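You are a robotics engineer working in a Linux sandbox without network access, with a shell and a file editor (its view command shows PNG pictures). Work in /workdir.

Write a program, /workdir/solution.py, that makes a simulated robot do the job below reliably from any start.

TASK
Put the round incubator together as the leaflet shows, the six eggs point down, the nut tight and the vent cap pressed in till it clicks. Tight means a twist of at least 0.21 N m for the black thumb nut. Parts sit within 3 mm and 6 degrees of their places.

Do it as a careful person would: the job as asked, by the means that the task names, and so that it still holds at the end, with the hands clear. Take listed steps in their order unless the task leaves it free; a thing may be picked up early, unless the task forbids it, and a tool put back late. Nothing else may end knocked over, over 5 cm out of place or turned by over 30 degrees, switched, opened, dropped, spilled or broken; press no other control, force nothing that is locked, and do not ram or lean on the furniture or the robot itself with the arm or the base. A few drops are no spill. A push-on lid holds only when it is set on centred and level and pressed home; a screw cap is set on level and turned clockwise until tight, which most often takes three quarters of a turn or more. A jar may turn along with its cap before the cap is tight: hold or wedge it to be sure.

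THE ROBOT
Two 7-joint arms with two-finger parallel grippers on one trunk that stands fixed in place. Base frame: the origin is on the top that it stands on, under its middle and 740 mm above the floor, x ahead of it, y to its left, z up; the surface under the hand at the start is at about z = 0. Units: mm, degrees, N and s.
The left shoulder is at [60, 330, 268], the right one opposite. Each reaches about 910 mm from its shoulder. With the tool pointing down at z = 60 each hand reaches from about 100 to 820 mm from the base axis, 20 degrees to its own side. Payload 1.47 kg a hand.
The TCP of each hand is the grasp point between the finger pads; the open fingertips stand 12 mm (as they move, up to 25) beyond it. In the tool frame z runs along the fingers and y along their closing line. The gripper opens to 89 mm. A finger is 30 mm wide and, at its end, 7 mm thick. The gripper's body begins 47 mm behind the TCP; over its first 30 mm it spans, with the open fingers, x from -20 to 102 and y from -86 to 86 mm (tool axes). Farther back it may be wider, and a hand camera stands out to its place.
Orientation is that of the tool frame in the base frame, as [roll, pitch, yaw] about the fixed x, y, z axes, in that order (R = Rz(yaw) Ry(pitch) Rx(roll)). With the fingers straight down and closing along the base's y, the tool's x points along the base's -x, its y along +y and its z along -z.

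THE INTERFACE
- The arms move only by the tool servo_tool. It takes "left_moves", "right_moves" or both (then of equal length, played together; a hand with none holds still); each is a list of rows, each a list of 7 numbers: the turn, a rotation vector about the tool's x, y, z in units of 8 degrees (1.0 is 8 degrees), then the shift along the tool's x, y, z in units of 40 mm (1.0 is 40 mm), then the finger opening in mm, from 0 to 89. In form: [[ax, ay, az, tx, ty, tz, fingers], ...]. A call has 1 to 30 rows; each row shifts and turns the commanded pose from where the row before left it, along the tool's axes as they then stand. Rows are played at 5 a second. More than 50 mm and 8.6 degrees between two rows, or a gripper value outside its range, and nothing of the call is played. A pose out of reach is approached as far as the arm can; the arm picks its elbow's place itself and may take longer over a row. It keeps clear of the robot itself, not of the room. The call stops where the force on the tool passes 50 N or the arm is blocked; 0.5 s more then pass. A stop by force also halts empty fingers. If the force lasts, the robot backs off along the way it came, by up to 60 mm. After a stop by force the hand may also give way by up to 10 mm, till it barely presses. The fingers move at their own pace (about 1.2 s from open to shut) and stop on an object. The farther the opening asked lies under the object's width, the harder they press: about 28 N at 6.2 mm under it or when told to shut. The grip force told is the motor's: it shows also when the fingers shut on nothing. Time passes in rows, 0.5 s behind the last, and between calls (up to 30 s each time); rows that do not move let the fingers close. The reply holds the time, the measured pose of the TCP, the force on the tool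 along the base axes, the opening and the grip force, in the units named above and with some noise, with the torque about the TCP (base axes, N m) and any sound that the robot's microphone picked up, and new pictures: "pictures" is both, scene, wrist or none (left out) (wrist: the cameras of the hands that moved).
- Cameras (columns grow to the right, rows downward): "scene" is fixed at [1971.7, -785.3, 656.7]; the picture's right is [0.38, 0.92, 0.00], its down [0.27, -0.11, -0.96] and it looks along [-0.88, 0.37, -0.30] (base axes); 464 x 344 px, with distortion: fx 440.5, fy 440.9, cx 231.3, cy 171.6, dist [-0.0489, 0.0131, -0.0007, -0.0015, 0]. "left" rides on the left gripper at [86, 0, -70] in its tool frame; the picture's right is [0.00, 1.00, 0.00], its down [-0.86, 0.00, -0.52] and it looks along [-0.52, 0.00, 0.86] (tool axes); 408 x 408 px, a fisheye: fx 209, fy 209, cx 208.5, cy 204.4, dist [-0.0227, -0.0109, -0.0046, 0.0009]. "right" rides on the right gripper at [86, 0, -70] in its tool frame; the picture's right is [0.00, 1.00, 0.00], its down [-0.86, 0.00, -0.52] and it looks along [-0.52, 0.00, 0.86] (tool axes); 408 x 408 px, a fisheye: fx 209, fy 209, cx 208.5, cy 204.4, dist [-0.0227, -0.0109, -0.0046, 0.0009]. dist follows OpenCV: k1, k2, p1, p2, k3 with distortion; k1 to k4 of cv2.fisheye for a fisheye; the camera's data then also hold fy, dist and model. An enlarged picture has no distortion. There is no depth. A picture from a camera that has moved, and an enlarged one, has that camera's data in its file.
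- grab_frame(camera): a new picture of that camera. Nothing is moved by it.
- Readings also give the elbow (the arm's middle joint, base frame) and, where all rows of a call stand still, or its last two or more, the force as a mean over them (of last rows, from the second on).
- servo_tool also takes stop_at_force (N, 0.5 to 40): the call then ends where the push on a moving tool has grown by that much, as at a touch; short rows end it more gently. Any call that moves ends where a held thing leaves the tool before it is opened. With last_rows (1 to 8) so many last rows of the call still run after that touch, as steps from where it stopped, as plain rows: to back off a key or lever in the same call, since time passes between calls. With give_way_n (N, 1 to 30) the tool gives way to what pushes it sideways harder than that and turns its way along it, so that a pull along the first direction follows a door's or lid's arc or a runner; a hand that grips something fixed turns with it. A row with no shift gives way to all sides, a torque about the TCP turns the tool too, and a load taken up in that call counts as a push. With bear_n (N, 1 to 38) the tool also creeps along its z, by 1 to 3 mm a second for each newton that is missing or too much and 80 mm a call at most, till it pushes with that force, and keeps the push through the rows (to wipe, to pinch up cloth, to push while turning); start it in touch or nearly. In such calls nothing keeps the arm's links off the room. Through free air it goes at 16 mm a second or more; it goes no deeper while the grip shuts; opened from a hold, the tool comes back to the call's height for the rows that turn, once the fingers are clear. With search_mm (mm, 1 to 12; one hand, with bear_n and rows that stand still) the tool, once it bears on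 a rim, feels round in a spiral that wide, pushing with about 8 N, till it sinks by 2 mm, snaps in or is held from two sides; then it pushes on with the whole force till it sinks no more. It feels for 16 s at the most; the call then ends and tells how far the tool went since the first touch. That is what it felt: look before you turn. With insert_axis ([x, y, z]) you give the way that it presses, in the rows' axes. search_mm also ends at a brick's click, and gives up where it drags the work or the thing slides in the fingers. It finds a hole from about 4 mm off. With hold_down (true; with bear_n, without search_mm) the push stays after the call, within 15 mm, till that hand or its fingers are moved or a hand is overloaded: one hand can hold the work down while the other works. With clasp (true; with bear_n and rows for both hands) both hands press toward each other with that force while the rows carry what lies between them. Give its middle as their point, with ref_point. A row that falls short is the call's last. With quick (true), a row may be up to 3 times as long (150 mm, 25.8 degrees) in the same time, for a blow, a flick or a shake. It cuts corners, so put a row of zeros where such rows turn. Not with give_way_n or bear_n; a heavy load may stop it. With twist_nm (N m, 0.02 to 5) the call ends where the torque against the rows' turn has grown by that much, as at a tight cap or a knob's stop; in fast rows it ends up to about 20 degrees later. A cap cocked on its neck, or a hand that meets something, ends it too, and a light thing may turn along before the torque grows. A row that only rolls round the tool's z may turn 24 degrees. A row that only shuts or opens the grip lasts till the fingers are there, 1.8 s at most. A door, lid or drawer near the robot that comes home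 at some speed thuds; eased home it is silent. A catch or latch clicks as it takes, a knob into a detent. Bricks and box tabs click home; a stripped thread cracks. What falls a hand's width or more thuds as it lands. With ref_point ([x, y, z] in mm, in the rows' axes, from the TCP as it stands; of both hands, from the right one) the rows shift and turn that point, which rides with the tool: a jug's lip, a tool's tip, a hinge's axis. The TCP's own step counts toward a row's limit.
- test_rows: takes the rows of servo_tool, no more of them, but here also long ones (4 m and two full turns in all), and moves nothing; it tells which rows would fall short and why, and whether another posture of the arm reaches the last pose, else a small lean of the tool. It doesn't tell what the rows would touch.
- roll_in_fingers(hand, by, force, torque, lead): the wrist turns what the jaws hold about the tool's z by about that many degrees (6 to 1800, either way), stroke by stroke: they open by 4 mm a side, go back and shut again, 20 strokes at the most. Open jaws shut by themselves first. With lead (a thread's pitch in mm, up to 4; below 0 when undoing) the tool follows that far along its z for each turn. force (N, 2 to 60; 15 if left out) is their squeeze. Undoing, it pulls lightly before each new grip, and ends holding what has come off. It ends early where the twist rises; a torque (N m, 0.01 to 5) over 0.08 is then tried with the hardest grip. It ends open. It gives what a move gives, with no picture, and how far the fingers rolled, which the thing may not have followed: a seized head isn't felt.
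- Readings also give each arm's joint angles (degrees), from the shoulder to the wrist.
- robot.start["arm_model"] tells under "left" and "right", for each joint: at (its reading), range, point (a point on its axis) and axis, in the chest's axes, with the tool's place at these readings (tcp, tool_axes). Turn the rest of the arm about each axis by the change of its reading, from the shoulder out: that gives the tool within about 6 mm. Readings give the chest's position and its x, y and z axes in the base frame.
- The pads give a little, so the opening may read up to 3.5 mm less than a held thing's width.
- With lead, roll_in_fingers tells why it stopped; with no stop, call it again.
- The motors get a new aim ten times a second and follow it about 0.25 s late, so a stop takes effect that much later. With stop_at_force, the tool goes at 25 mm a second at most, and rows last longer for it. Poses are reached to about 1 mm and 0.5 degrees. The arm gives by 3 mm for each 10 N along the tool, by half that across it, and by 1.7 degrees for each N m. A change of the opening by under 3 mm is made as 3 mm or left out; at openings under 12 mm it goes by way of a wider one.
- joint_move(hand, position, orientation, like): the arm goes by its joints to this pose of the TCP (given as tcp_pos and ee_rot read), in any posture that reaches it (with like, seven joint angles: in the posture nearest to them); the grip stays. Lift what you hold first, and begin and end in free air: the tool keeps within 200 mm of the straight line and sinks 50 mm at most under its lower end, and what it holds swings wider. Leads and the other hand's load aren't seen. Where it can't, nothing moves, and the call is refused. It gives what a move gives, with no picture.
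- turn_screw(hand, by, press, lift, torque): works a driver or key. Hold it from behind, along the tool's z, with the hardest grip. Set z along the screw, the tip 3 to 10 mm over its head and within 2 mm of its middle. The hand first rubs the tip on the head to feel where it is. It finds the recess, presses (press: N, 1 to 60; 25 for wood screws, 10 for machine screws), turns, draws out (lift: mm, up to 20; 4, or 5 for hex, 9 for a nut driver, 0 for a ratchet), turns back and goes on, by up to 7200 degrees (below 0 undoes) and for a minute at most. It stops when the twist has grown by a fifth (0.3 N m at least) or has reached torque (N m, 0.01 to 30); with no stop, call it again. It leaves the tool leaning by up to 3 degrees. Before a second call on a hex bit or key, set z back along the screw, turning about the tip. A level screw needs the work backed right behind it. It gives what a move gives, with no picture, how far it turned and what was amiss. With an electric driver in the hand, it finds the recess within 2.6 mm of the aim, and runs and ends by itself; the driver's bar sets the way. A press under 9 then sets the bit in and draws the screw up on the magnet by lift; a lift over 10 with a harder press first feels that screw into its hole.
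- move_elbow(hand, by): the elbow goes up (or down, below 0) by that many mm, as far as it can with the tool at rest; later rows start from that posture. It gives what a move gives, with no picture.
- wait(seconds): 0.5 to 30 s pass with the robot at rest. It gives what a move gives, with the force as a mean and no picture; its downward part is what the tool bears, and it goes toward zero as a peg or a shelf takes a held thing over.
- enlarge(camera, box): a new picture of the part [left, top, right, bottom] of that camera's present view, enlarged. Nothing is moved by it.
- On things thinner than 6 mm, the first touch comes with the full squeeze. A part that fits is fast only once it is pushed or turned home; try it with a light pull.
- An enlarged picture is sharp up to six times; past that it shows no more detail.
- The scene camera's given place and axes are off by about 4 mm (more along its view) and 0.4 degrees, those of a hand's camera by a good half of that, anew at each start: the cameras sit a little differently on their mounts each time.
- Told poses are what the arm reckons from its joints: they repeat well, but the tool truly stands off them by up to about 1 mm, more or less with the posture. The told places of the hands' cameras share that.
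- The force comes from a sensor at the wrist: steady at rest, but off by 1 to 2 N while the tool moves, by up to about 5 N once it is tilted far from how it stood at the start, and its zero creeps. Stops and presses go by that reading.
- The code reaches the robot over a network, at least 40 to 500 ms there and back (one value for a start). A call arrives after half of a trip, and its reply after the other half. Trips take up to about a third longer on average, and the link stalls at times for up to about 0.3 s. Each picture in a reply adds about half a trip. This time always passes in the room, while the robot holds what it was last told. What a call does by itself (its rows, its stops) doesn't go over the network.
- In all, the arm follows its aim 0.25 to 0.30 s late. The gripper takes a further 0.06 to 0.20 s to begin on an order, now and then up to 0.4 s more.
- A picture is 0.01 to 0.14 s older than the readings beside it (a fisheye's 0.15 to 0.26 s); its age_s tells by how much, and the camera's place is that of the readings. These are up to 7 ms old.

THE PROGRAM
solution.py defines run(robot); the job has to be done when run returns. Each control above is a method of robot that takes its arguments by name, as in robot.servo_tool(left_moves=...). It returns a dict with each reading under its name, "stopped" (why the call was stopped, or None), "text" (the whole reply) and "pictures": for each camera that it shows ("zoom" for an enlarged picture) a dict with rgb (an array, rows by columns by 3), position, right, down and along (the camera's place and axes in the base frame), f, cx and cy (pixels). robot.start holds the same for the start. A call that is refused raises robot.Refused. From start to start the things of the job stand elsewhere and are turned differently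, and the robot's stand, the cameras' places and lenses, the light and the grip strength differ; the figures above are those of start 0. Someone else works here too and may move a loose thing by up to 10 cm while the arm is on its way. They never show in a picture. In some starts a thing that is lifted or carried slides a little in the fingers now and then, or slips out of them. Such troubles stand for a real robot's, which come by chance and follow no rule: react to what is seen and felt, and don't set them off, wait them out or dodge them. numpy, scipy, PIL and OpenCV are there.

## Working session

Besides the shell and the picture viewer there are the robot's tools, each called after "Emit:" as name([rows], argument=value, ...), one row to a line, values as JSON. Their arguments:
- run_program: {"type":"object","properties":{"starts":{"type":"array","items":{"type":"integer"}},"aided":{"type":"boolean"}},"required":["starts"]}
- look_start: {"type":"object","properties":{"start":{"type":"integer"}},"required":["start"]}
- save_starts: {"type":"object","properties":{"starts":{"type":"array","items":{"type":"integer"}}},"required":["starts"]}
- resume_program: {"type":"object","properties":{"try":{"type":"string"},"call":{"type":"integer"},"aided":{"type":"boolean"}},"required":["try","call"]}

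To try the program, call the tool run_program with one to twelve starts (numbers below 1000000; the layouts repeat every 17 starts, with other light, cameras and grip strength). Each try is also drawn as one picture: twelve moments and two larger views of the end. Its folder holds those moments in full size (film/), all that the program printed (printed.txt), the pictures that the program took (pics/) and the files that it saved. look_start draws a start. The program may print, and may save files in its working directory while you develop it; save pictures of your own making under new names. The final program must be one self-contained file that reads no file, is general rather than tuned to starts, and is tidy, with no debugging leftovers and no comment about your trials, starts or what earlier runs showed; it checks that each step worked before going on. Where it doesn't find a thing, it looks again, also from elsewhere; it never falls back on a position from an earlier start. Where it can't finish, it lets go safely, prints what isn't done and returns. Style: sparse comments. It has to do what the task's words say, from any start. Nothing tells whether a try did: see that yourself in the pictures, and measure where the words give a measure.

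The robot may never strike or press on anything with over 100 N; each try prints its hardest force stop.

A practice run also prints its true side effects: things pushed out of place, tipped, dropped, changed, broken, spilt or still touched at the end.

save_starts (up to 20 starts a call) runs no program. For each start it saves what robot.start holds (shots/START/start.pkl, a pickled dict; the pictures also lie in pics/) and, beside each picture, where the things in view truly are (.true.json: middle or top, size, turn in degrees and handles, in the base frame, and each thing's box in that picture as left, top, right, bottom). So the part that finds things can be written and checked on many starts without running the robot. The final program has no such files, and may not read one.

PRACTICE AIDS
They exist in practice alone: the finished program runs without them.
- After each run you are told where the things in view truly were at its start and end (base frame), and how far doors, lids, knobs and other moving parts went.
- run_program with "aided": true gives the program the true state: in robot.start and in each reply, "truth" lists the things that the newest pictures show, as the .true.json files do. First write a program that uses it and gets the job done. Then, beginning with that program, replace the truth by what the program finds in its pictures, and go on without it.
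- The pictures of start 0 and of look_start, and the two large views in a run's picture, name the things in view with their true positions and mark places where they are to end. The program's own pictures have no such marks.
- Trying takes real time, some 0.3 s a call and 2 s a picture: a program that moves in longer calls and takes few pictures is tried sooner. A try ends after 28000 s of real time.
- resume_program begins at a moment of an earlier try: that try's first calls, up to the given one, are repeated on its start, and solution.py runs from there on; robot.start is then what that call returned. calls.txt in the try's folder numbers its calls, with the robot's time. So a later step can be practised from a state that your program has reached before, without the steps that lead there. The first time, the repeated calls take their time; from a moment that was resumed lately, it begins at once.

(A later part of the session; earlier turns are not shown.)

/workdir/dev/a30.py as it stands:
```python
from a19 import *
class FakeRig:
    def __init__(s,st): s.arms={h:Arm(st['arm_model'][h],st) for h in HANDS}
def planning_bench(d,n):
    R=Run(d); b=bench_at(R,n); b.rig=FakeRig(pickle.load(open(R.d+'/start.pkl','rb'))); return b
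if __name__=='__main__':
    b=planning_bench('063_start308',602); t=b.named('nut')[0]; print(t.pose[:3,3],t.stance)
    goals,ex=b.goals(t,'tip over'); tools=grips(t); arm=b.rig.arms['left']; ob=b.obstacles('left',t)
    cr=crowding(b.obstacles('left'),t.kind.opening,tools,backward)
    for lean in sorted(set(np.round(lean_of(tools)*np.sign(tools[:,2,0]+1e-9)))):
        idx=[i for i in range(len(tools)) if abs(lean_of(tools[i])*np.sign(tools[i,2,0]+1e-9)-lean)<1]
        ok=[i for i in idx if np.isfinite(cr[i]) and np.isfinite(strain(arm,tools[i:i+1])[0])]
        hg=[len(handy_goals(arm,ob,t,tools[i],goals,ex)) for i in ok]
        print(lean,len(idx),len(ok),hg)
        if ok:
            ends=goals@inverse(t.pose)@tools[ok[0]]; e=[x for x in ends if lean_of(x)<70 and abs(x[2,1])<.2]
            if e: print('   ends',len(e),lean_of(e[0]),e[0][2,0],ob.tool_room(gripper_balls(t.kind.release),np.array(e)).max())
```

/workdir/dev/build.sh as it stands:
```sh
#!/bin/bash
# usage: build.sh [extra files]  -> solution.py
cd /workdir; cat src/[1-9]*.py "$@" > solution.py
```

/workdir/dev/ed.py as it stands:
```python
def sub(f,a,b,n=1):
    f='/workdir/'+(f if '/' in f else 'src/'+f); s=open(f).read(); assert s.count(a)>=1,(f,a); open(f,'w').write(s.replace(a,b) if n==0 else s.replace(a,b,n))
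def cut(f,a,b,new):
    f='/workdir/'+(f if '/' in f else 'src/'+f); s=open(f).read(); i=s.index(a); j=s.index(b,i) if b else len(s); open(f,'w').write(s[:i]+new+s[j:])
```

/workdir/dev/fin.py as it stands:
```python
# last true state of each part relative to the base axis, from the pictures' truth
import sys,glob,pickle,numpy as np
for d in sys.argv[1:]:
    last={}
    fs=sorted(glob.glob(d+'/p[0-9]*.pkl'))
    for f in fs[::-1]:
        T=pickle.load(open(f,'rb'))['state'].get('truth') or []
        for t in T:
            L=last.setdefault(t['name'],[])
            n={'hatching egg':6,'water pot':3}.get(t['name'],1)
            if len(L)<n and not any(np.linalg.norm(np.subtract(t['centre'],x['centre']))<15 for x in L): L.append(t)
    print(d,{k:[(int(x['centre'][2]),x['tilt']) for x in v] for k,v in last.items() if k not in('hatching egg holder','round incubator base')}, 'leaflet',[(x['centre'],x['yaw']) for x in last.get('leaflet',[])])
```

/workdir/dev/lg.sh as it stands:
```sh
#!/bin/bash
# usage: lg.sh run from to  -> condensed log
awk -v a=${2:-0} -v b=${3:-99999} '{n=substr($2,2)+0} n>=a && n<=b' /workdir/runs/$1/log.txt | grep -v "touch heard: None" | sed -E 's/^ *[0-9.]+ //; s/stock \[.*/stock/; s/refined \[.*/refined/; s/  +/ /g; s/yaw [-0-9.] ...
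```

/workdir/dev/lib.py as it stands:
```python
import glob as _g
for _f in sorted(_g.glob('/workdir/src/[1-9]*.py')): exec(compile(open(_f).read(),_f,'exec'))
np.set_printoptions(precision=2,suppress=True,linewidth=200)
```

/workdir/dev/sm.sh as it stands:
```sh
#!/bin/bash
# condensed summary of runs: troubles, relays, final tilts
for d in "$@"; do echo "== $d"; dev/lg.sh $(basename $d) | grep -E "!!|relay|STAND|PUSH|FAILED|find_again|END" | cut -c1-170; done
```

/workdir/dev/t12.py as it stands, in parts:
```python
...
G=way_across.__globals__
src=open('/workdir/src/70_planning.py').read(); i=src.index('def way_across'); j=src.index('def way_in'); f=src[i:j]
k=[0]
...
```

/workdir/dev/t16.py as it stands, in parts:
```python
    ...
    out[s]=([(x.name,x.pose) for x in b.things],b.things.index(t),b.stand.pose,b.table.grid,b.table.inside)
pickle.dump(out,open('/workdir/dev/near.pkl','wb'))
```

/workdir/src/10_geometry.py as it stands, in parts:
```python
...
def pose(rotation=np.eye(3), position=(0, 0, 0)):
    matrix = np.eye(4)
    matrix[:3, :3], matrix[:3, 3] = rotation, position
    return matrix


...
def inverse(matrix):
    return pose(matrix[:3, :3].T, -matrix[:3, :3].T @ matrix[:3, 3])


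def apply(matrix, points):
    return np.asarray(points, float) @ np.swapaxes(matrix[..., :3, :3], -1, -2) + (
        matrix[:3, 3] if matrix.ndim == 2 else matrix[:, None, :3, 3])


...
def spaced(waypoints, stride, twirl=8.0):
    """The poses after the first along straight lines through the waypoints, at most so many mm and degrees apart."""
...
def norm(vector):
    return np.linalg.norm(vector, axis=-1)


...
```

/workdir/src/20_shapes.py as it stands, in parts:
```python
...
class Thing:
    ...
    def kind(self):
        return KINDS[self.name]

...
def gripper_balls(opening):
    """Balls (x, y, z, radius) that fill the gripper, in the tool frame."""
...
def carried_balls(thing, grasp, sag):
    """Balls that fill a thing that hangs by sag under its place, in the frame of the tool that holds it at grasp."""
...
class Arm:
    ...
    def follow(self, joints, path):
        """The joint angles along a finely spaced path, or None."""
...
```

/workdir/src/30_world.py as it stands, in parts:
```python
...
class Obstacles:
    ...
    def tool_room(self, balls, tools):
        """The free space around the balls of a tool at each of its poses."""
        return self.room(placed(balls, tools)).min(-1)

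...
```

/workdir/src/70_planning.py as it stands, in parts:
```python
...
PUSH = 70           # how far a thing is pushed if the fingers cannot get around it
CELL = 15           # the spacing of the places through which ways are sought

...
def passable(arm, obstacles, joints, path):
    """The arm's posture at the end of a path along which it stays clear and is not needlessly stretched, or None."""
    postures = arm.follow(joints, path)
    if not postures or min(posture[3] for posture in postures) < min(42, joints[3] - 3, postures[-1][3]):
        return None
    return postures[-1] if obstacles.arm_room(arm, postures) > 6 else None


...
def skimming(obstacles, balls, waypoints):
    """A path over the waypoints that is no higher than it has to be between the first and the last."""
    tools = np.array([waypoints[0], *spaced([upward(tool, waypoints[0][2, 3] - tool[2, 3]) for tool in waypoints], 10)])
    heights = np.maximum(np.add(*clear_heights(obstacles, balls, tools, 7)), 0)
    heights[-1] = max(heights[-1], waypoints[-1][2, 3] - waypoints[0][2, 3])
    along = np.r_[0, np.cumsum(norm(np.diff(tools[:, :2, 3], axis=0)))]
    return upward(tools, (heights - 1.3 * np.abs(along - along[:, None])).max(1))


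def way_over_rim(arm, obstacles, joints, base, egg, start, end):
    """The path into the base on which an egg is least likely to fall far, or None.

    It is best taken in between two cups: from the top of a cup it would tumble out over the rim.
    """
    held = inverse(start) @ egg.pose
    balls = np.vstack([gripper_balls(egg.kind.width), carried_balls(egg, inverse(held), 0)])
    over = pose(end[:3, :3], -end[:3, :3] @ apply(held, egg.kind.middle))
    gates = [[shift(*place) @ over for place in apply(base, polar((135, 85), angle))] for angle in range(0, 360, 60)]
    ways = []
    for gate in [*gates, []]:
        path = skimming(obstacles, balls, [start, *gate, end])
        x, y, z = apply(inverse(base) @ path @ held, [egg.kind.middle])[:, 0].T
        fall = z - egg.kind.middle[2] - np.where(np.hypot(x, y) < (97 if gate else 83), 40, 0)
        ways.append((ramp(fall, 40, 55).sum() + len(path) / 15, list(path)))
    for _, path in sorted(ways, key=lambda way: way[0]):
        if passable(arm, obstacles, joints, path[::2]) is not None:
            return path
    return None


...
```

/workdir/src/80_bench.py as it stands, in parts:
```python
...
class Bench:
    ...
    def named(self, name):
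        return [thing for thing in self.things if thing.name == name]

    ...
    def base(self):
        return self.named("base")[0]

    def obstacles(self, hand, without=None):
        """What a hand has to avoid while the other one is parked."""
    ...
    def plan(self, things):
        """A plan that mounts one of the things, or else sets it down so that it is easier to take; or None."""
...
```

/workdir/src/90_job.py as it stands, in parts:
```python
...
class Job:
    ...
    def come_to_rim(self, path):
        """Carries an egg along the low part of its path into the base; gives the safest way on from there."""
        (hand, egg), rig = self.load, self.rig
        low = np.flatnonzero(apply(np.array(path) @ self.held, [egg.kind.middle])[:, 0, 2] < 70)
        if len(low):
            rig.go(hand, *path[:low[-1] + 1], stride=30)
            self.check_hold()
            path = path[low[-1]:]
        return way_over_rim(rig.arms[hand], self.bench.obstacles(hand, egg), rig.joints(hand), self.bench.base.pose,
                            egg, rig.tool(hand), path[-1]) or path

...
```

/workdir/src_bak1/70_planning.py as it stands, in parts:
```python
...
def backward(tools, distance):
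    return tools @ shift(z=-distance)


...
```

Emit:
run_program(starts=[0], aided=true)

```text
start 0: the program ran to its end; ended at 57 s after 36 calls; force stops 0; side effects: none; picture: runs/072_start0/film.png
truly, at the start (base frame, mm): round incubator base middle [420.0, -53.0, 46.0], turned 0.0 degrees; water pot middle [429.0, 99.0, 13.0], turned -82.0 degrees; water pot middle [416.0, -295.0, 13.0], turned 166.0 degrees; water pot middle [52.0, 111.0, 13.0], turned 13.0 degrees; egg carousel middle [181.0, -25.0, 17.0], turned -7.0 degrees; hatching egg middle [589.0, -67.0, 31.0], turned 0.0 degrees; hatching egg middle [672.0, -195.0, 27.0], turned 57.0 degrees; hatching egg middle [517.0, -274.0, 27.0], turned -169.0 degrees; hatching egg middle [802.0, -112.0, 27.0], turned -90.0 degrees; hatching egg middle [692.0, -321.0, 27.0], turned 13.0 degrees; hatching egg middle [425.0, -220.0, 27.0], turned -91.0 degrees; clear dome middle [634.0, 80.0, 48.0], turned -1.0 degrees; black thumb nut middle [328.0, -311.0, 9.0], turned 57.0 degrees; vent cap middle [48.0, -239.0, 13.0], turned 148.0 degrees; hatching egg holder middle [655.0, -100.0, 13.0], turned 0.0 degrees; leaflet middle [423.0, 314.0, 133.0], turned 0.0 degrees
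truly, at the end (base frame, mm): round incubator base middle [420.0, -53.0, 46.0], turned 0.0 degrees; water pot middle [429.0, 99.0, 13.0], turned -82.0 degrees; water pot middle [416.0, -295.0, 13.0], turned 166.0 degrees; water pot middle [52.0, 111.0, 13.0], turned 13.0 degrees; egg carousel middle [181.0, -25.0, 17.0], turned -7.0 degrees; hatching egg middle [589.0, -67.0, 31.0], turned 0.0 degrees; hatching egg middle [672.0, -195.0, 27.0], turned 57.0 degrees; hatching egg middle [517.0, -274.0, 27.0], turned -169.0 degrees; hatching egg middle [802.0, -112.0, 27.0], turned -90.0 degrees; hatching egg middle [692.0, -321.0, 27.0], turned 13.0 degrees; hatching egg middle [425.0, -220.0, 27.0], turned -91.0 degrees; clear dome middle [634.0, 80.0, 48.0], turned -1.0 degrees; black thumb nut middle [328.0, -311.0, 9.0], turned 57.0 degrees; vent cap middle [48.0, -239.0, 13.0], turned 148.0 degrees; hatching egg holder middle [655.0, -100.0, 13.0], turned 0.0 degrees; leaflet middle [423.0, 314.0, 133.0], turned 0.0 degrees
3 0.5 moved [-59.9   0.2   0.1] residual [ 0.5 -0.1  0.2] 2.6 4.3
3 -0.5 moved [59.5  0.1  0.3] residual [-0.7 -0.5  0.1] 7.0 8.8
3 1.1 moved [-131.8   -0.3   -0.5] residual [ 0.3  0.  -0.1] 11.6 13.4
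3 -1.1 moved [131.4  -0.2   0.7] residual [ 0.1  0.1 -0.1] 16.8 18.6
4 0.5 moved [-0.1 59.8 -0.6] residual [-0.1 -0.1 -0.3] 21.3 23.1
4 -0.5 moved [  1.1 -59.5   0.1] residual [0. 0. 0.] 26.6 28.3
4 1.1 moved [  0.5 131.1  -0.1] residual [ 0.  -0.1 -0.1] 31.8 33.6
4 -1.1 moved [   0.1 -130.4   -0.2] residual [-0.1 -0.1 -0.1] 37.0 38.8
5 -0.5 moved [-1.  -0.3 40.3] residual [ 0.1  0.1 -0.1] 42.1 43.9
5 0.5 moved [  0.3  -0.3 -40.1] residual [0.1 0.2 0.1] 46.4 48.1
5 -1.1 moved [-0.1 -0.5 87.9] residual [-0.1 -0.1 -0.1] 50.7 52.5
5 1.1 moved [ -0.6   0.8 -87.5] residual [0.1 0.  0.3] 55.1 56.9
```

```bash
cd /workdir; cat > /tmp/e.py <<'E'
import sys; sys.path.insert(0,'/workdir/dev')
from ed import *
sub('70_planning.py','''def way_over_rim(''','''def thinned(obstacles, balls, path):
    """The path in steps that are as long as they can be without cutting its corners too closely."""
    kept = [path[0]]
    for here, following in zip(path[1:], path[2:]):
        shortcut = spaced([kept[-1], following], 4)
        if norm(following[:3, 3] - kept[-1][:3, 3]) >= STRIDE or obstacles.tool_room(balls, shortcut).min() < 5:
            kept.append(here)
    return kept + [path[-1]]


def way_over_rim(''')
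sub('70_planning.py','''        if passable(arm, obstacles, joints, path[::2]) is not None:
            return path
''','''        if passable(arm, obstacles, joints, path[::2]) is not None:
            return thinned(obstacles, balls, path)
''')
sub('70_planning.py','''CELL = 15 ''','''STRIDE = 36         # the longest step with a thing in the hand
CELL = 15 ''')
sub('90_job.py','stride=30)','stride=STRIDE)',0)
E
python /tmp/e.py; dev/build.sh; cd dev; cat > a37.py <<'E'
from a30 import *
import lib
for d,n in (('067_start228',215),('067_start234',240),('067_start236',240)):
    b=planning_bench(d,n)
    for k in range(6):
        loose=[e for e in b.named('egg') if e.seat is None]
        p=b.plan(loose); e=p.thing; hand=p.hand; arm=b.rig.arms[hand]; held=inverse(p.grasp)
        if not p.final: e.pose=p.goal; print('relay'); continue
        path=p.path; low=np.flatnonzero(apply(np.array(path)@held,[e.kind.middle])[:,0,2]<70)
        j=arm.follow(p.entry[1],spaced([p.entry[0],backward(e.pose@p.grasp,75),e.pose@p.grasp,*path[:low[-1]+1]],30))[-1]
        st=path[low[-1]]; e.pose=st@held; ob=b.obstacles(hand,e)
        w=way_over_rim(arm,ob,j,b.base.pose,e,st,path[-1])
        balls=np.vstack([gripper_balls(e.kind.width),carried_balls(e,p.grasp,0)])
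        L=(inverse(b.base.pose)@np.array(w)@held)[:,:3,3]
        print(d,hand,'maxlow',round((np.array(path[:low[-1]+1])@held)[:,2,3].max()),'room',round(float(ob.tool_room(balls,spaced(w,2)).min()),1),'rows',len(spaced(w,36)),[(round(np.hypot(*x[:2])),round(x[2])) for x in L])
        e.seat=inverse(b.base.pose)@p.goal; e.pose=p.goal
E
python a37.py
```

```text
067_start228 right maxlow 33 room 4.5 rows 10 [(152, 33), (127, 40), (118, 51), (110, 59), (102, 61), (93, 61), (78, 71), (72, 73), (66, 73), (58, 83)]
067_start228 left maxlow 15 room 4.5 rows 10 [(152, 15), (141, 15), (136, 17), (125, 42), (115, 55), (105, 61), (95, 61), (78, 71), (72, 73), (66, 73), (58, 83)]
067_start228 left maxlow 41 room 4.5 rows 9 [(152, 41), (125, 42), (115, 55), (105, 61), (95, 61), (78, 71), (72, 73), (66, 73), (58, 83)]
067_start228 left maxlow 41 room 4.6 rows 7 [(148, 41), (138, 41), (134, 41), (115, 55), (105, 61), (78, 75), (72, 77), (58, 83)]
067_start228 left maxlow 25 room 4.6 rows 13 [(170, 25), (153, 25), (148, 29), (135, 43), (132, 41), (127, 33), (127, 33), (128, 31), (125, 42), (115, 55), (105, 61), (78, 75), (66, 75), (58, 83)]
067_start228 left maxlow 37 room 4.5 rows 11 [(153, 23), (140, 23), (135, 33), (115, 55), (105, 61), (78, 71), (72, 73), (66, 73), (58, 83)]
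067_start234 left maxlow 41 room 4.5 rows 9 [(154, 41), (140, 40), (135, 40), (115, 55), (105, 61), (95, 61), (78, 71), (72, 73), (66, 73), (58, 82)]
067_start234 left maxlow 25 room 4.5 rows 13 [(172, 25), (154, 25), (149, 27), (145, 27), (141, 27), (133, 37), (131, 37), (115, 55), (105, 61), (95, 61), (78, 71), (72, 73), (66, 73), (58, 83)]
067_start234 left maxlow 41 room 4.5 rows 6 [(141, 41), (115, 55), (105, 61), (78, 71), (72, 73), (66, 73), (58, 83)]
067_start234 left maxlow 41 room 4.5 rows 8 [(138, 39), (132, 39), (125, 42), (115, 55), (105, 61), (78, 71), (72, 73), (66, 73), (58, 83)]
067_start234 left maxlow 25 room 4.6 rows 12 [(155, 25), (143, 25), (136, 31), (135, 33), (115, 55), (105, 61), (85, 73), (78, 73), (72, 73), (66, 73), (58, 83)]
067_start234 left maxlow 41 room 4.6 rows 7 [(152, 15), (138, 16), (135, 29), (115, 55), (105, 61), (78, 77), (66, 75), (58, 83)]
067_start236 left maxlow 15 room 4.5 rows 9 [(148, 15), (127, 40), (118, 51), (110, 59), (102, 61), (93, 61), (78, 71), (72, 73), (66, 73), (58, 78)]
067_start236 left maxlow 37 room 4.5 rows 10 [(146, 37), (137, 37), (134, 37), (118, 51), (110, 59), (102, 61), (93, 61), (78, 71), (72, 73), (66, 73), (58, 83)]
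067_start236 left maxlow 41 room 4.5 rows 9 [(156, 21), (135, 29), (115, 55), (105, 61), (95, 61), (78, 71), (72, 73), (66, 73), (58, 83)]
067_start236 left maxlow 41 room 4.5 rows 9 [(148, 41), (139, 41), (118, 51), (110, 59), (102, 61), (78, 71), (72, 73), (66, 73), (58, 83)]
067_start236 left maxlow 41 room 4.6 rows 8 [(163, 41), (140, 40), (115, 55), (105, 61), (85, 77), (78, 77), (72, 73), (66, 73), (58, 80)]
067_start236 left maxlow 15 room 4.5 rows 9 [(157, 15), (135, 33), (115, 55), (105, 61), (78, 71), (72, 73), (66, 73), (58, 83)]
```

```bash
cd /workdir; sed -i 's/clear_heights(obstacles, balls, tools, 7)/clear_heights(obstacles, balls, tools, 10)/; s/obstacles.tool_room(balls, shortcut).min() < 5/obstacles.tool_room(balls, shortcut).min() < 3.5/' src/70_planning.py; dev/build.sh; cd dev; python a37.py
```

```text
067_start228 right maxlow 33 room 4.8 rows 8 [(152, 33), (138, 33), (129, 35), (126, 41), (129, 33), (115, 59), (85, 65), (72, 75), (58, 83)]
067_start228 left maxlow 15 room 4.6 rows 7 [(152, 15), (141, 15), (136, 21), (125, 46), (105, 63), (78, 73), (62, 73), (58, 83)]
067_start228 left maxlow 41 room 4.6 rows 6 [(152, 41), (125, 46), (105, 63), (78, 73), (62, 73), (58, 83)]
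067_start228 left maxlow 41 room 6.4 rows 6 [(148, 41), (138, 41), (134, 41), (115, 59), (85, 77), (66, 77), (58, 83)]
067_start228 left maxlow 25 room 4.1 rows 5 [(170, 25), (144, 35), (118, 55), (93, 69), (66, 75), (58, 83)]
067_start228 left maxlow 37 room 4.6 rows 9 [(153, 23), (140, 23), (125, 46), (105, 63), (78, 75), (62, 73), (58, 83)]
067_start234 left maxlow 41 room 4.8 rows 6 [(154, 41), (140, 40), (135, 40), (115, 59), (85, 65), (72, 75), (58, 82)]
067_start234 left maxlow 25 room 4.6 rows 9 [(172, 25), (154, 27), (141, 31), (133, 39), (131, 39), (125, 46), (105, 63), (78, 73), (62, 73), (58, 83)]
067_start234 left maxlow 41 room 6.0 rows 4 [(141, 41), (115, 59), (85, 73), (66, 75), (58, 83)]
067_start234 left maxlow 41 room 4.9 rows 6 [(138, 39), (132, 39), (125, 46), (105, 63), (78, 75), (62, 73), (58, 83)]
067_start234 left maxlow 25 room 6.7 rows 8 [(155, 25), (143, 25), (136, 37), (115, 59), (85, 77), (66, 75), (58, 83)]
067_start234 left maxlow 41 room 4.9 rows 6 [(152, 15), (138, 29), (125, 46), (105, 63), (78, 79), (62, 73), (58, 83)]
067_start236 left maxlow 15 room 3.6 rows 5 [(148, 15), (135, 33), (118, 55), (93, 63), (72, 75), (58, 78)]
067_start236 left maxlow 37 room 3.6 rows 6 [(146, 37), (137, 37), (134, 37), (118, 55), (93, 63), (72, 75), (58, 83)]
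067_start236 left maxlow 41 room 4.8 rows 6 [(156, 21), (135, 35), (115, 59), (85, 65), (72, 75), (58, 83)]
067_start236 left maxlow 41 room 3.6 rows 6 [(148, 41), (139, 41), (118, 55), (93, 63), (72, 75), (58, 83)]
067_start236 left maxlow 41 room 5.7 rows 5 [(163, 41), (140, 40), (115, 59), (95, 73), (66, 75), (58, 80)]
067_start236 left maxlow 15 room 6.6 rows 7 [(157, 15), (135, 37), (115, 59), (85, 75), (66, 75), (58, 83)]
```

```bash
cd /workdir; dev/build.sh dev/dbg.py; python -c "import solution"; rm -f log.txt
```

```text
(no output)
```

Emit:
run_program(starts=[1009,1010,1011,1012,1013,1014], aided=true)

```text
start 1009: the program ran to its end; ended at 964 s after 565 calls; force stops 0; side effects: none; picture: runs/073_start1009/film.png
truly, at the start (base frame, mm): round incubator base middle [435.0, 85.0, 46.0], turned -172.0 degrees; water pot middle [595.0, 241.0, 13.0], turned 170.0 degrees; water pot middle [502.0, -127.0, 13.0], turned 63.0 degrees; water pot middle [898.0, 190.0, 13.0], turned -161.0 degrees; egg carousel middle [654.0, -11.0, 17.0], turned 179.0 degrees; hatching egg middle [412.0, -94.0, 27.0], turned 115.0 degrees; hatching egg middle [171.0, 58.0, 31.0], turned 179.0 degrees; hatching egg middle [350.0, 323.0, 27.0], turned -56.0 degrees; hatching egg middle [238.0, 123.0, 31.0], turned 179.0 degrees; hatching egg middle [177.0, 303.0, 27.0], turned -39.0 degrees; hatching egg middle [256.0, 319.0, 27.0], turned -48.0 degrees; clear dome middle [210.0, -90.0, 48.0], turned -180.0 degrees; black thumb nut middle [781.0, 136.0, 9.0], turned -108.0 degrees; vent cap middle [669.0, 275.0, 13.0], turned 100.0 degrees
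truly, at the end (base frame, mm): round incubator base middle [434.0, 85.0, 46.0], turned -173.0 degrees; egg carousel middle [435.0, 76.0, 59.0], turned -172.0 degrees; hatching egg middle [414.0, 23.0, 73.0], turned 123.0 degrees; hatching egg middle [493.0, 85.0, 73.0], turned -142.0 degrees; hatching egg middle [457.0, 130.0, 73.0], turned -33.0 degrees; hatching egg middle [378.0, 68.0, 73.0], turned -173.0 degrees; hatching egg middle [472.0, 31.0, 73.0], turned -1.0 degrees; hatching egg middle [400.0, 122.0, 73.0], turned 5.0 degrees; clear dome middle [436.0, 77.0, 96.0], turned 173.0 degrees; black thumb nut middle [435.0, 77.0, 85.0], turned -146.0 degrees; vent cap middle [436.0, 77.0, 146.0], turned 79.0 degrees
twist 0.38
The incubator is put together.

start 1010: the program ran to its end; ended at 1049 s after 547 calls; force stops 0; side effects: none; picture: runs/073_start1010/film.png
truly, at the start (base frame, mm): round incubator base middle [380.0, 53.0, 46.0], turned 180.0 degrees; water pot middle [760.0, 37.0, 13.0], turned 32.0 degrees; water pot middle [414.0, 212.0, 13.0], turned -80.0 degrees; water pot middle [553.0, 299.0, 13.0], turned -170.0 degrees; egg carousel middle [614.0, 30.0, 17.0], turned 175.0 degrees; hatching egg middle [339.0, 223.0, 27.0], turned -148.0 degrees; hatching egg middle [145.0, 67.0, 31.0], turned 180.0 degrees; hatching egg middle [442.0, -123.0, 27.0], turned 70.0 degrees; hatching egg middle [499.0, 212.0, 27.0], turned -81.0 degrees; hatching egg middle [226.0, 244.0, 27.0], turned -68.0 degrees; hatching egg middle [62.0, 184.0, 27.0], turned 136.0 degrees; clear dome middle [166.0, -86.0, 48.0], turned 178.0 degrees; black thumb nut middle [741.0, 205.0, 9.0], turned -134.0 degrees; vent cap middle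 [846.0, 7.0, 13.0], turned -7.0 degrees; leaflet middle [400.0, -332.0, 133.0], turned 180.0 degrees
truly, at the end (base frame, mm): round incubator base middle [380.0, 53.0, 46.0], turned -180.0 degrees; egg carousel middle [380.0, 45.0, 59.0], turned -180.0 degrees; hatching egg middle [410.0, -6.0, 73.0], turned -109.0 degrees; hatching egg middle [438.0, 44.0, 73.0], turned -150.0 degrees; hatching egg middle [352.0, -5.0, 73.0], turned 85.0 degrees; hatching egg middle [352.0, 95.0, 73.0], turned -99.0 degrees; hatching egg middle [410.0, 95.0, 73.0], turned -55.0 degrees; hatching egg middle [322.0, 44.0, 73.0], turned 107.0 degrees; clear dome middle [381.0, 44.0, 96.0], turned 178.0 degrees; black thumb nut middle [380.0, 45.0, 85.0], turned -180.0 degrees; vent cap middle [381.0, 44.0, 146.0], turned -8.0 degrees; leaflet middle [400.0, -332.0, 133.0], turned 180.0 degrees
twist 0.37
the egg does not sit in the fingers as it should
The incubator is put together.

start 1011: the program ran to its end; ended at 942 s after 469 calls; force stops 0; side effects: none; picture: runs/073_start1011/film.png
truly, at the start (base frame, mm): round incubator base middle [410.0, 20.0, 46.0], turned 86.0 degrees; water pot middle [12.0, -164.0, 13.0], turned 162.0 degrees; water pot middle [231.0, -306.0, 13.0], turned -97.0 degrees; water pot middle [322.0, -151.0, 13.0], turned 56.0 degrees; egg carousel middle [165.0, -74.0, 17.0], turned -2.0 degrees; hatching egg middle [476.0, -328.0, 27.0], turned 84.0 degrees; hatching egg middle [592.0, -292.0, 27.0], turned -116.0 degrees; hatching egg middle [702.0, -244.0, 27.0], turned -74.0 degrees; hatching egg middle [465.0, -152.0, 27.0], turned 20.0 degrees; hatching egg middle [392.0, -158.0, 27.0], turned -15.0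 degrees; hatching egg middle [829.0, -134.0, 27.0], turned -122.0 degrees; clear dome middle [662.0, 84.0, 48.0], turned -4.0 degrees; black thumb nut middle [69.0, 196.0, 9.0], turned -127.0 degrees; vent cap middle [43.0, -236.0, 13.0], turned 63.0 degrees; leaflet middle [452.0, 305.0, 133.0], turned -1.0 degrees; hatching egg holder middle [655.0, -100.0, 13.0], turned 0.0 degrees
truly, at the end (base frame, mm): round incubator base middle [410.0, 20.0, 46.0], turned 85.0 degrees; egg carousel middle [402.0, 21.0, 59.0], turned -35.0 degrees; hatching egg middle [350.0, -4.0, 73.0], turned 80.0 degrees; hatching egg middle [455.0, 46.0, 73.0], turned -61.0 degrees; hatching egg middle [355.0, 54.0, 73.0], turned 12.0 degrees; hatching egg middle [450.0, -12.0, 73.0], turned 0.0 degrees; hatching egg middle [397.0, -37.0, 73.0], turned -5.0 degrees; hatching egg middle [407.0, 78.0, 73.0], turned -156.0 degrees; clear dome middle [403.0, 20.0, 96.0], turned -23.0 degrees; black thumb nut middle [402.0, 21.0, 85.0], turned -133.0 degrees; vent cap middle [403.0, 20.0, 146.0], turned 58.0 degrees; leaflet middle [452.0, 305.0, 133.0], turned -1.0 degrees
twist 0.36
The incubator is put together.

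start 1012: the program ran to its end; ended at 925 s after 458 calls; force stops 0; side effects: none; picture: runs/073_start1012/film.png
truly, at the start (base frame, mm): round incubator base middle [420.0, -172.0, 46.0], turned -87.0 degrees; water pot middle [383.0, -4.0, 13.0], turned -175.0 degrees; water pot middle [238.0, -290.0, 13.0], turned 53.0 degrees; water pot middle [22.0, 112.0, 13.0], turned 53.0 degrees; egg carousel middle [200.0, 74.0, 17.0], turned -4.0 degrees; hatching egg middle [386.0, 136.0, 27.0], turned 142.0 degrees; hatching egg middle [525.0, 94.0, 27.0], turned 95.0 degrees; hatching egg middle [509.0, 27.0, 27.0], turned -158.0 degrees; hatching egg middle [584.0, -238.0, 27.0], turned 138.0 degrees; hatching egg middle [829.0, -113.0, 27.0], turned -168.0 degrees; hatching egg middle [707.0, -265.0, 27.0], turned 136.0 degrees; clear dome middle [673.0, 90.0, 48.0], turned 1.0 degrees; black thumb nut middle [59.0, -87.0, 9.0], turned 147.0 degrees; vent cap middle [167.0, -159.0, 13.0], turned -96.0 degrees; leaflet middle [374.0, 310.0, 133.0], turned 1.0 degrees; hatching egg holder middle [655.0, -100.0, 13.0], turned 0.0 degrees
truly, at the end (base frame, mm): round incubator base middle [420.0, -172.0, 46.0], turned -87.0 degrees; water pot middle [376.0, -174.0, 27.0], turned 157.0 degrees; water pot middle [455.0, -215.0, 27.0], turned 10.0 degrees; water pot middle [451.0, -126.0, 27.0], turned 177.0 degrees; egg carousel middle [427.0, -172.0, 59.0], turned -27.0 degrees; hatching egg middle [379.0, -203.0, 73.0], turned -171.0 degrees; hatching egg middle [376.0, -145.0, 73.0], turned 67.0 degrees; hatching egg middle [425.0, -114.0, 73.0], turned -155.0 degrees; hatching egg middle [479.0, -197.0, 73.0], turned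 140.0 degrees; hatching egg middle [475.0, -139.0, 73.0], turned -150.0 degrees; hatching egg middle [430.0, -229.0, 73.0], turned -177.0 degrees; clear dome middle [428.0, -172.0, 96.0], turned -26.0 degrees; black thumb nut middle [428.0, -172.0, 85.0], turned 61.0 degrees; vent cap middle [428.0, -172.0, 146.0], turned -123.0 degrees; leaflet middle [374.0, 310.0, 133.0], turned 1.0 degrees
twist 0.38
The incubator is put together.

start 1013: the program ran to its end; ended at 832 s after 449 calls; force stops 0; side effects: none; picture: runs/073_start1013/film.png
truly, at the start (base frame, mm): round incubator base middle [494.0, 57.0, 46.0], turned -180.0 degrees; water pot middle [585.0, 341.0, 13.0], turned 142.0 degrees; water pot middle [678.0, 210.0, 13.0], turned -119.0 degrees; water pot middle [710.0, 123.0, 13.0], turned 155.0 degrees; egg carousel middle [733.0, -67.0, 17.0], turned 178.0 degrees; hatching egg middle [586.0, 209.0, 27.0], turned -140.0 degrees; hatching egg middle [467.0, -131.0, 27.0], turned 6.0 degrees; hatching egg middle [234.0, 210.0, 27.0], turned 147.0 degrees; hatching egg middle [330.0, 119.0, 31.0], turned -180.0 degrees; hatching egg middle [461.0, 255.0, 27.0], turned -176.0 degrees; hatching egg middle [144.0, 211.0, 27.0], turned -160.0 degrees; clear dome middle [247.0, -89.0, 48.0], turned 180.0 degrees; black thumb nut middle [885.0, 92.0, 9.0], turned 53.0 degrees; vent cap middle [848.0, 216.0, 13.0], turned -41.0 degrees; leaflet middle [464.0, -316.0, 133.0], turned -180.0 degrees; hatching egg holder middle [265.0, 86.0, 13.0], turned -180.0 degrees
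truly, at the end (base frame, mm): round incubator base middle [494.0, 56.0, 46.0], turned 180.0 degrees; egg carousel middle [494.0, 48.0, 59.0], turned 180.0 degrees; hatching egg middle [553.0, 48.0, 73.0], turned -156.0 degrees; hatching egg middle [465.0, -1.0, 73.0], turned 6.0 degrees; hatching egg middle [436.0, 48.0, 73.0], turned 72.0 degrees; hatching egg middle [466.0, 98.0, 73.0], turned 180.0 degrees; hatching egg middle [524.0, 98.0, 73.0], turned -176.0 degrees; hatching egg middle [523.0, -2.0, 73.0], turned 124.0 degrees; clear dome middle [495.0, 48.0, 96.0], turned 180.0 degrees; black thumb nut middle [494.0, 48.0, 85.0], turned 9.0 degrees; vent cap middle [495.0, 48.0, 146.0], turned -56.0 degrees; leaflet middle [464.0, -316.0, 133.0], turned -180.0 degrees
twist 0.4
The incubator is put together.

start 1014: the program ran to its end; ended at 968 s after 540 calls; force stops 0; side effects: none; picture: runs/073_start1014/film.png
truly, at the start (base frame, mm): round incubator base middle [480.0, 100.0, 46.0], turned -92.0 degrees; water pot middle [631.0, 203.0, 13.0], turned 6.0 degrees; water pot middle [831.0, 216.0, 13.0], turned -22.0 degrees; water pot middle [904.0, 186.0, 13.0], turned -32.0 degrees; egg carousel middle [704.0, 8.0, 17.0], turned -179.0 degrees; hatching egg middle [311.0, 67.0, 31.0], turned -180.0 degrees; hatching egg middle [180.0, 215.0, 27.0], turned -109.0 degrees; hatching egg middle [179.0, 67.0, 31.0], turned -180.0 degrees; hatching egg middle [302.0, 290.0, 27.0], turned -85.0 degrees; hatching egg middle [486.0, -60.0, 27.0], turned -29.0 degrees; hatching egg middle [92.0, 207.0, 27.0], turned -53.0 degrees; clear dome middle [233.0, -80.0, 48.0], turned -180.0 degrees; black thumb nut middle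 [677.0, 273.0, 9.0], turned -83.0 degrees; vent cap middle [866.0, 22.0, 13.0], turned -37.0 degrees; hatching egg holder middle [245.0, 100.0, 13.0], turned -180.0 degrees
truly, at the end (base frame, mm): round incubator base middle [480.0, 101.0, 46.0], turned -92.0 degrees; egg carousel middle [488.0, 100.0, 59.0], turned -152.0 degrees; hatching egg middle [439.0, 130.0, 73.0], turned -167.0 degrees; hatching egg middle [491.0, 158.0, 73.0], turned -50.0 degrees; hatching egg middle [438.0, 72.0, 73.0], turned -166.0 degrees; hatching egg middle [540.0, 127.0, 73.0], turned -88.0 degrees; hatching egg middle [487.0, 42.0, 73.0], turned -31.0 degrees; hatching egg middle [538.0, 69.0, 73.0], turned -9.0 degrees; clear dome middle [489.0, 100.0, 96.0], turned 163.0 degrees; black thumb nut middle [488.0, 101.0, 85.0], turned -108.0 degrees; vent cap middle [489.0, 100.0, 146.0], turned -53.0 degrees
twist 0.36
the dome is not where it was expected
The incubator is put together.
```

```bash
cd /workdir; dev/sm.sh runs/073_*; python dev/fin.py runs/073_*; grep -n -B12 -A25 "does not sit" runs/073_start1010/log.txt | cut -c1-190
```

```text
== runs/073_start1009
#69 STAND 380 [840.9 21.8 16.7] tilt 8.5 ('right', array([ 0., 53., 265.]), 48, '[ 860.9 -198.2 0. ] tilt 0.0 ')
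#162 PLAN pot left [893.6 190.4 0. ] tilt 0.0 lean 60 heading -15 -> [660. 160. 0.] tilt 0.0 relay
#285 find_again nut [433.8 75.9 76. ] tilt 0.0 
#513 STAND 49 [ 860.9 -193. 0.8] tilt 1.1 ('right', array([ 0., 53., 265.]), 52, '[830.9 21.8 0. ] tilt 0.0 ')
#565 END real 1596
== runs/073_start1010
#219 find_again nut [381.6 43.2 76. ] tilt 0.0 
#254 !! mount the egg does not sit in the fingers as it should
#254 ONWARD [340. 260. 0.] tilt 0.0 relay
#277 find_again egg [297.4 170. 14.7] tilt 81.2 
#373 !! no plan [('egg', array([285.46, 145.56, 18.91]))]
#373 PUSH egg [285.46 145.56 18.91] ('right', array([303.58, 213.17, 18.91]))
#400 find_again egg [317. 239.8 15. ] tilt 81.8 
#400 PLAN egg left [317. 239.8 15. ] tilt 81.8 lean 24 heading -116 -> [320. 300. 0.] tilt 0.0 relay
#418 PLAN egg left [317.7 238.8 17.9] tilt 83.6 lean 24 heading -116 -> [320. 300. 0.] tilt 0.0 relay
#494 PLAN cap left [848.2 5.7 0. ] tilt 0.0 lean 60 heading -30 -> [640. 60. 0.] tilt 0.0 relay
#547 END real 1658
== runs/073_start1011
#165 PLAN nut left [ 71.9 194.9 0. ] tilt 0.0 lean 36 heading -75 -> [200. 120. 0.] tilt 0.0 relay
#241 find_again nut [402.8 19.4 76. ] tilt 0.0 
#414 PLAN cap right [ 44.2 -235. 0. ] tilt 0.0 lean 42 heading 90 -> [ 200. -180. 0.] tilt 0.0 relay
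#469 END real 1575
== runs/073_start1012
#159 PLAN nut right [ 61.2 -84.8 0. ] tilt 0.0 lean 36 heading -180 -> [200. -40. 0.] tilt 0.0 relay
#242 find_again nut [ 427.8 -170.8 76. ] tilt 0.0 
#458 END real 1540
== runs/073_start1013
#146 measure FAILED base [0. 0.]
#157 PLAN nut left [884.7 92.2 0. ] tilt 0.0 lean 53 heading -15 -> [680. 260. 0.] tilt 0.0 relay
#237 find_again nut [493.4 47.3 76. ] tilt 0.0 
#449 END real 1414
== runs/073_start1014
#113 PLAN pot left [901.3 184.7 0. ] tilt 0.0 lean 60 heading -15 -> [680. 180. 0.] tilt 0.0 relay
#164 measure FAILED base [0. 0.]
#230 find_again nut [489.3 100.5 76. ] tilt 0.0 
#381 PLAN egg left [ 93.3 207.2 0. ] tilt 0.0 lean 36 heading -75 -> [320. 260. 0.] tilt 0.0 relay
#444 measure FAILED dome [0.15 0.17]
#444 !! take the dome is not where it was expected
#464 find_again dome [ 181.4 -107.4 0. ] tilt 0.0 
#485 PLAN cap left [868.6 23.8 0. ] tilt 0.0 lean 60 heading -30 -> [680. 180. 0.] tilt 0.0 relay
#540 END real 1532
runs/073_start1009 {'water pot': [(27, 0), (27, 0), (27, 0)], 'egg carousel': [(59, 0)], 'hatching egg': [(73, 0), (73, 0), (73, 0), (73, 0), (73, 0), (73, 0)], 'clear dome': [(96, 0)], 'black thumb nut': [(85, 0)], 'vent cap': [(146, 0)], 'leaflet': [(133, 0)]} leaflet [([832.0, 19.0, 133.0], 46.0)]
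runs/073_start1010 {'water pot': [(27, 0), (27, 0), (27, 0)], 'egg carousel': [(59, 0)], 'hatching egg': [(73, 0), (73, 0), (73, 0), (73, 0), (73, 0), (73, 0)], 'clear dome': [(96, 0)], 'black thumb nut': [(85, 0)], 'vent cap': [(147, 0)], 'leaflet': [(133, 0)]} leaflet [([400.0, -332.0, 133.0], 180.0)]
runs/073_start1011 {'water pot': [(27, 0), (27, 0), (27, 0)], 'egg carousel': [(59, 0)], 'hatching egg': [(73, 0), (73, 1), (73, 0), (73, 0), (73, 0), (73, 0)], 'clear dome': [(96, 0)], 'black thumb nut': [(85, 0)], 'vent cap': [(147, 0)], 'leaflet': [(133, 0)]} leaflet [([452.0, 305.0, 133.0], -1.0)]
runs/073_start1012 {'water pot': [(27, 0), (27, 0), (27, 0)], 'egg carousel': [(59, 0)], 'hatching egg': [(73, 0), (73, 0), (73, 0), (73, 0), (73, 0), (73, 0)], 'clear dome': [(96, 0)], 'black thumb nut': [(85, 0)], 'vent cap': [(147, 0)], 'leaflet': [(133, 0)]} leaflet [([374.0, 310.0, 133.0], 1.0)]
runs/073_start1013 {'water pot': [(27, 0), (27, 0), (27, 0)], 'egg carousel': [(59, 0)], 'hatching egg': [(73, 0), (73, 1), (73, 0), (73, 0), (73, 0), (73, 0)], 'clear dome': [(96, 0)], 'black thumb nut': [(85, 0)], 'vent cap': [(147, 0)], 'leaflet': [(133, 0)]} leaflet [([464.0, -316.0, 133.0], -180.0)]
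runs/073_start1014 {'water pot': [(27, 0), (27, 0), (27, 0)], 'egg carousel': [(59, 0)], 'hatching egg': [(73, 0), (73, 0), (73, 0), (73, 0), (73, 0), (73, 0)], 'clear dome': [(96, 0)], 'black thumb nut': [(85, 0)], 'vent cap': [(147, 0)], 'leaflet': [(130, 73)]} leaflet [([803.0, -343.0, 130.0], -6.0)]
87- 554.7 #235       truth hatching egg [351.0, -6.0, 90.0] tilt 1 yaw 85.0
88- 560.4 #239     servo_tool {'stop_at_force': 3} stopped: stopped in row 8 (right hand): touch heard: None
89- 560.4 #239       truth hatching egg [352.0, -5.0, 73.0] tilt 0 yaw 85.0
90- 560.4 #239   lower [ 0.28  0.25 -0.1 ] [ 0.6 -0.4  0.5]
91- 563.0 #242   measure egg [0.88 0.88] [350.5  -6.2  46. ] tilt 2.6 yaw 14.9 moved [-1.13 -0.93  0.03]
92- 563.0 #242 PLAN egg left [340.8 221.4   0. ] tilt 0.0 yaw 0.0 lean 0 heading -15 -> [351.6  95.   46. ] tilt 0.0 yaw -15.1 final
93- 573.1 #248   examine 1 egg 0.91 [339.8 220.9   0. ] tilt 0.0 yaw 0.0 moved [-0.98 -0.46  0.  ]
94- 577.4 #251   measure egg [0.93 0.93] [339. 221.  -0.] tilt 0.0 yaw 0.0 moved [-0.8   0.12 -0.  ]
95- 579.6 #252       truth hatching egg [339.0, 222.0, 28.0] tilt 2 yaw -148.0
96- 579.6 #252   take True 40.8 16.2
97- 581.6 #253       truth hatching egg [301.0, 170.0, 28.0] tilt 15 yaw -161.0
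98- 581.6 #254   hold [0.26 0.44 0.37 0.35] [0. 0. 0. 0. 0. 0.] width 37.2
99: 581.6 #254 !! mount the egg does not sit in the fingers as it should
100- 581.6 #254   ONWARD [340. 260.   0.] tilt 0.0 yaw 0.0 relay
101- 581.6 #255   hold [0.25 0.43 0.32 0.33] [0. 0. 0. 0. 0. 0.] width 37.2
102- 584.6 #256     servo_tool {'stop_at_force': 8} stopped: stopped in row 2 (left hand): touch heard: None
103- 585.9 #257       truth hatching egg [297.0, 165.0, 27.0] tilt 27 yaw -164.0
104- 589.9 #259       truth hatching egg [287.0, 149.0, 21.0] tilt 77 yaw 169.0
105- 592.2 #260       truth hatching egg [285.0, 147.0, 21.0] tilt 84 yaw 161.0
106- 593.9 #262   examine 1 egg 0.8 [299.2 170.1  18.1] tilt 83.9 yaw -26.5 moved [12.83 28.73 18.05]
107- 593.9 #262   glimpse egg True [299.2 170.1  18.1] tilt 83.9 yaw -26.5
108- 613.4 #277   any_way egg 0.82 from [286.78 145.65  27.48] middle [285.46 145.56  18.91] [297.4 170.   14.7] tilt 81.2 yaw -25.4
109- 613.4 #277   examine 6 egg 0.72 [297.5 170.   17. ] tilt 81.8 yaw -26.2 moved [10.76 24.31 17.  ]
110- 613.4 #277   book egg False
111- 613.4 #277   find_near egg 45 True [297.4 170.   14.7] tilt 81.2 yaw -25.4 
112- 613.4 #277   find_again egg [297.4 170.   14.7] tilt 81.2 yaw -25.4
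113- 613.4 #277 PLAN egg left [500.8 210.7   0. ] tilt 0.0 yaw 0.0 lean 0 heading -15 -> [351.6  95.   46. ] tilt 0.0 yaw -15.1 final
114- 628.9 #282   examine 1 egg 0.9 [499.3 210.2   0. ] tilt 0.0 yaw 0.0 moved [-1.44 -0.51  0.  ]
115- 633.5 #285   measure egg [0.87 0.87] [498.7 210.2   0. ] tilt 0.0 yaw 0.0 moved [-0.62  0.04  0.  ]
116- 635.8 #286   take True 41.6 16.9
117- 638.5 #287       truth hatching egg [380.0, 216.0, 55.0] tilt 1 yaw -82.0
118- 638.5 #288   hold [0.9] [ 0.43  0.76 -0.01 -0.   -0.05 -0.  ] width 41.6
119- 641.4 #289       truth hatching egg [350.0, 97.0, 111.0] tilt 1 yaw -99.0
120- 641.4 #290   hold [0.9] [-0.29  0.19 -0.   -0.   -0.13 -0.  ] width 41.2
121- 641.4 #291   measure carousel [0.87 0.87] [380.2  42.9  42. ] tilt 0.0 yaw 0.0 moved [-0.28 -1.77  0.  ]
122- 643.4 #292       truth hatching egg [352.0, 95.0, 110.0] tilt 1 yaw -99.0
123- 645.3 #293       truth hatching egg [351.0, 94.0, 90.0] tilt 1 yaw -99.0
124- 650.9 #297     servo_tool {'stop_at_force': 3} stopped: stopped in row 8 (left hand): touch heard: None
```

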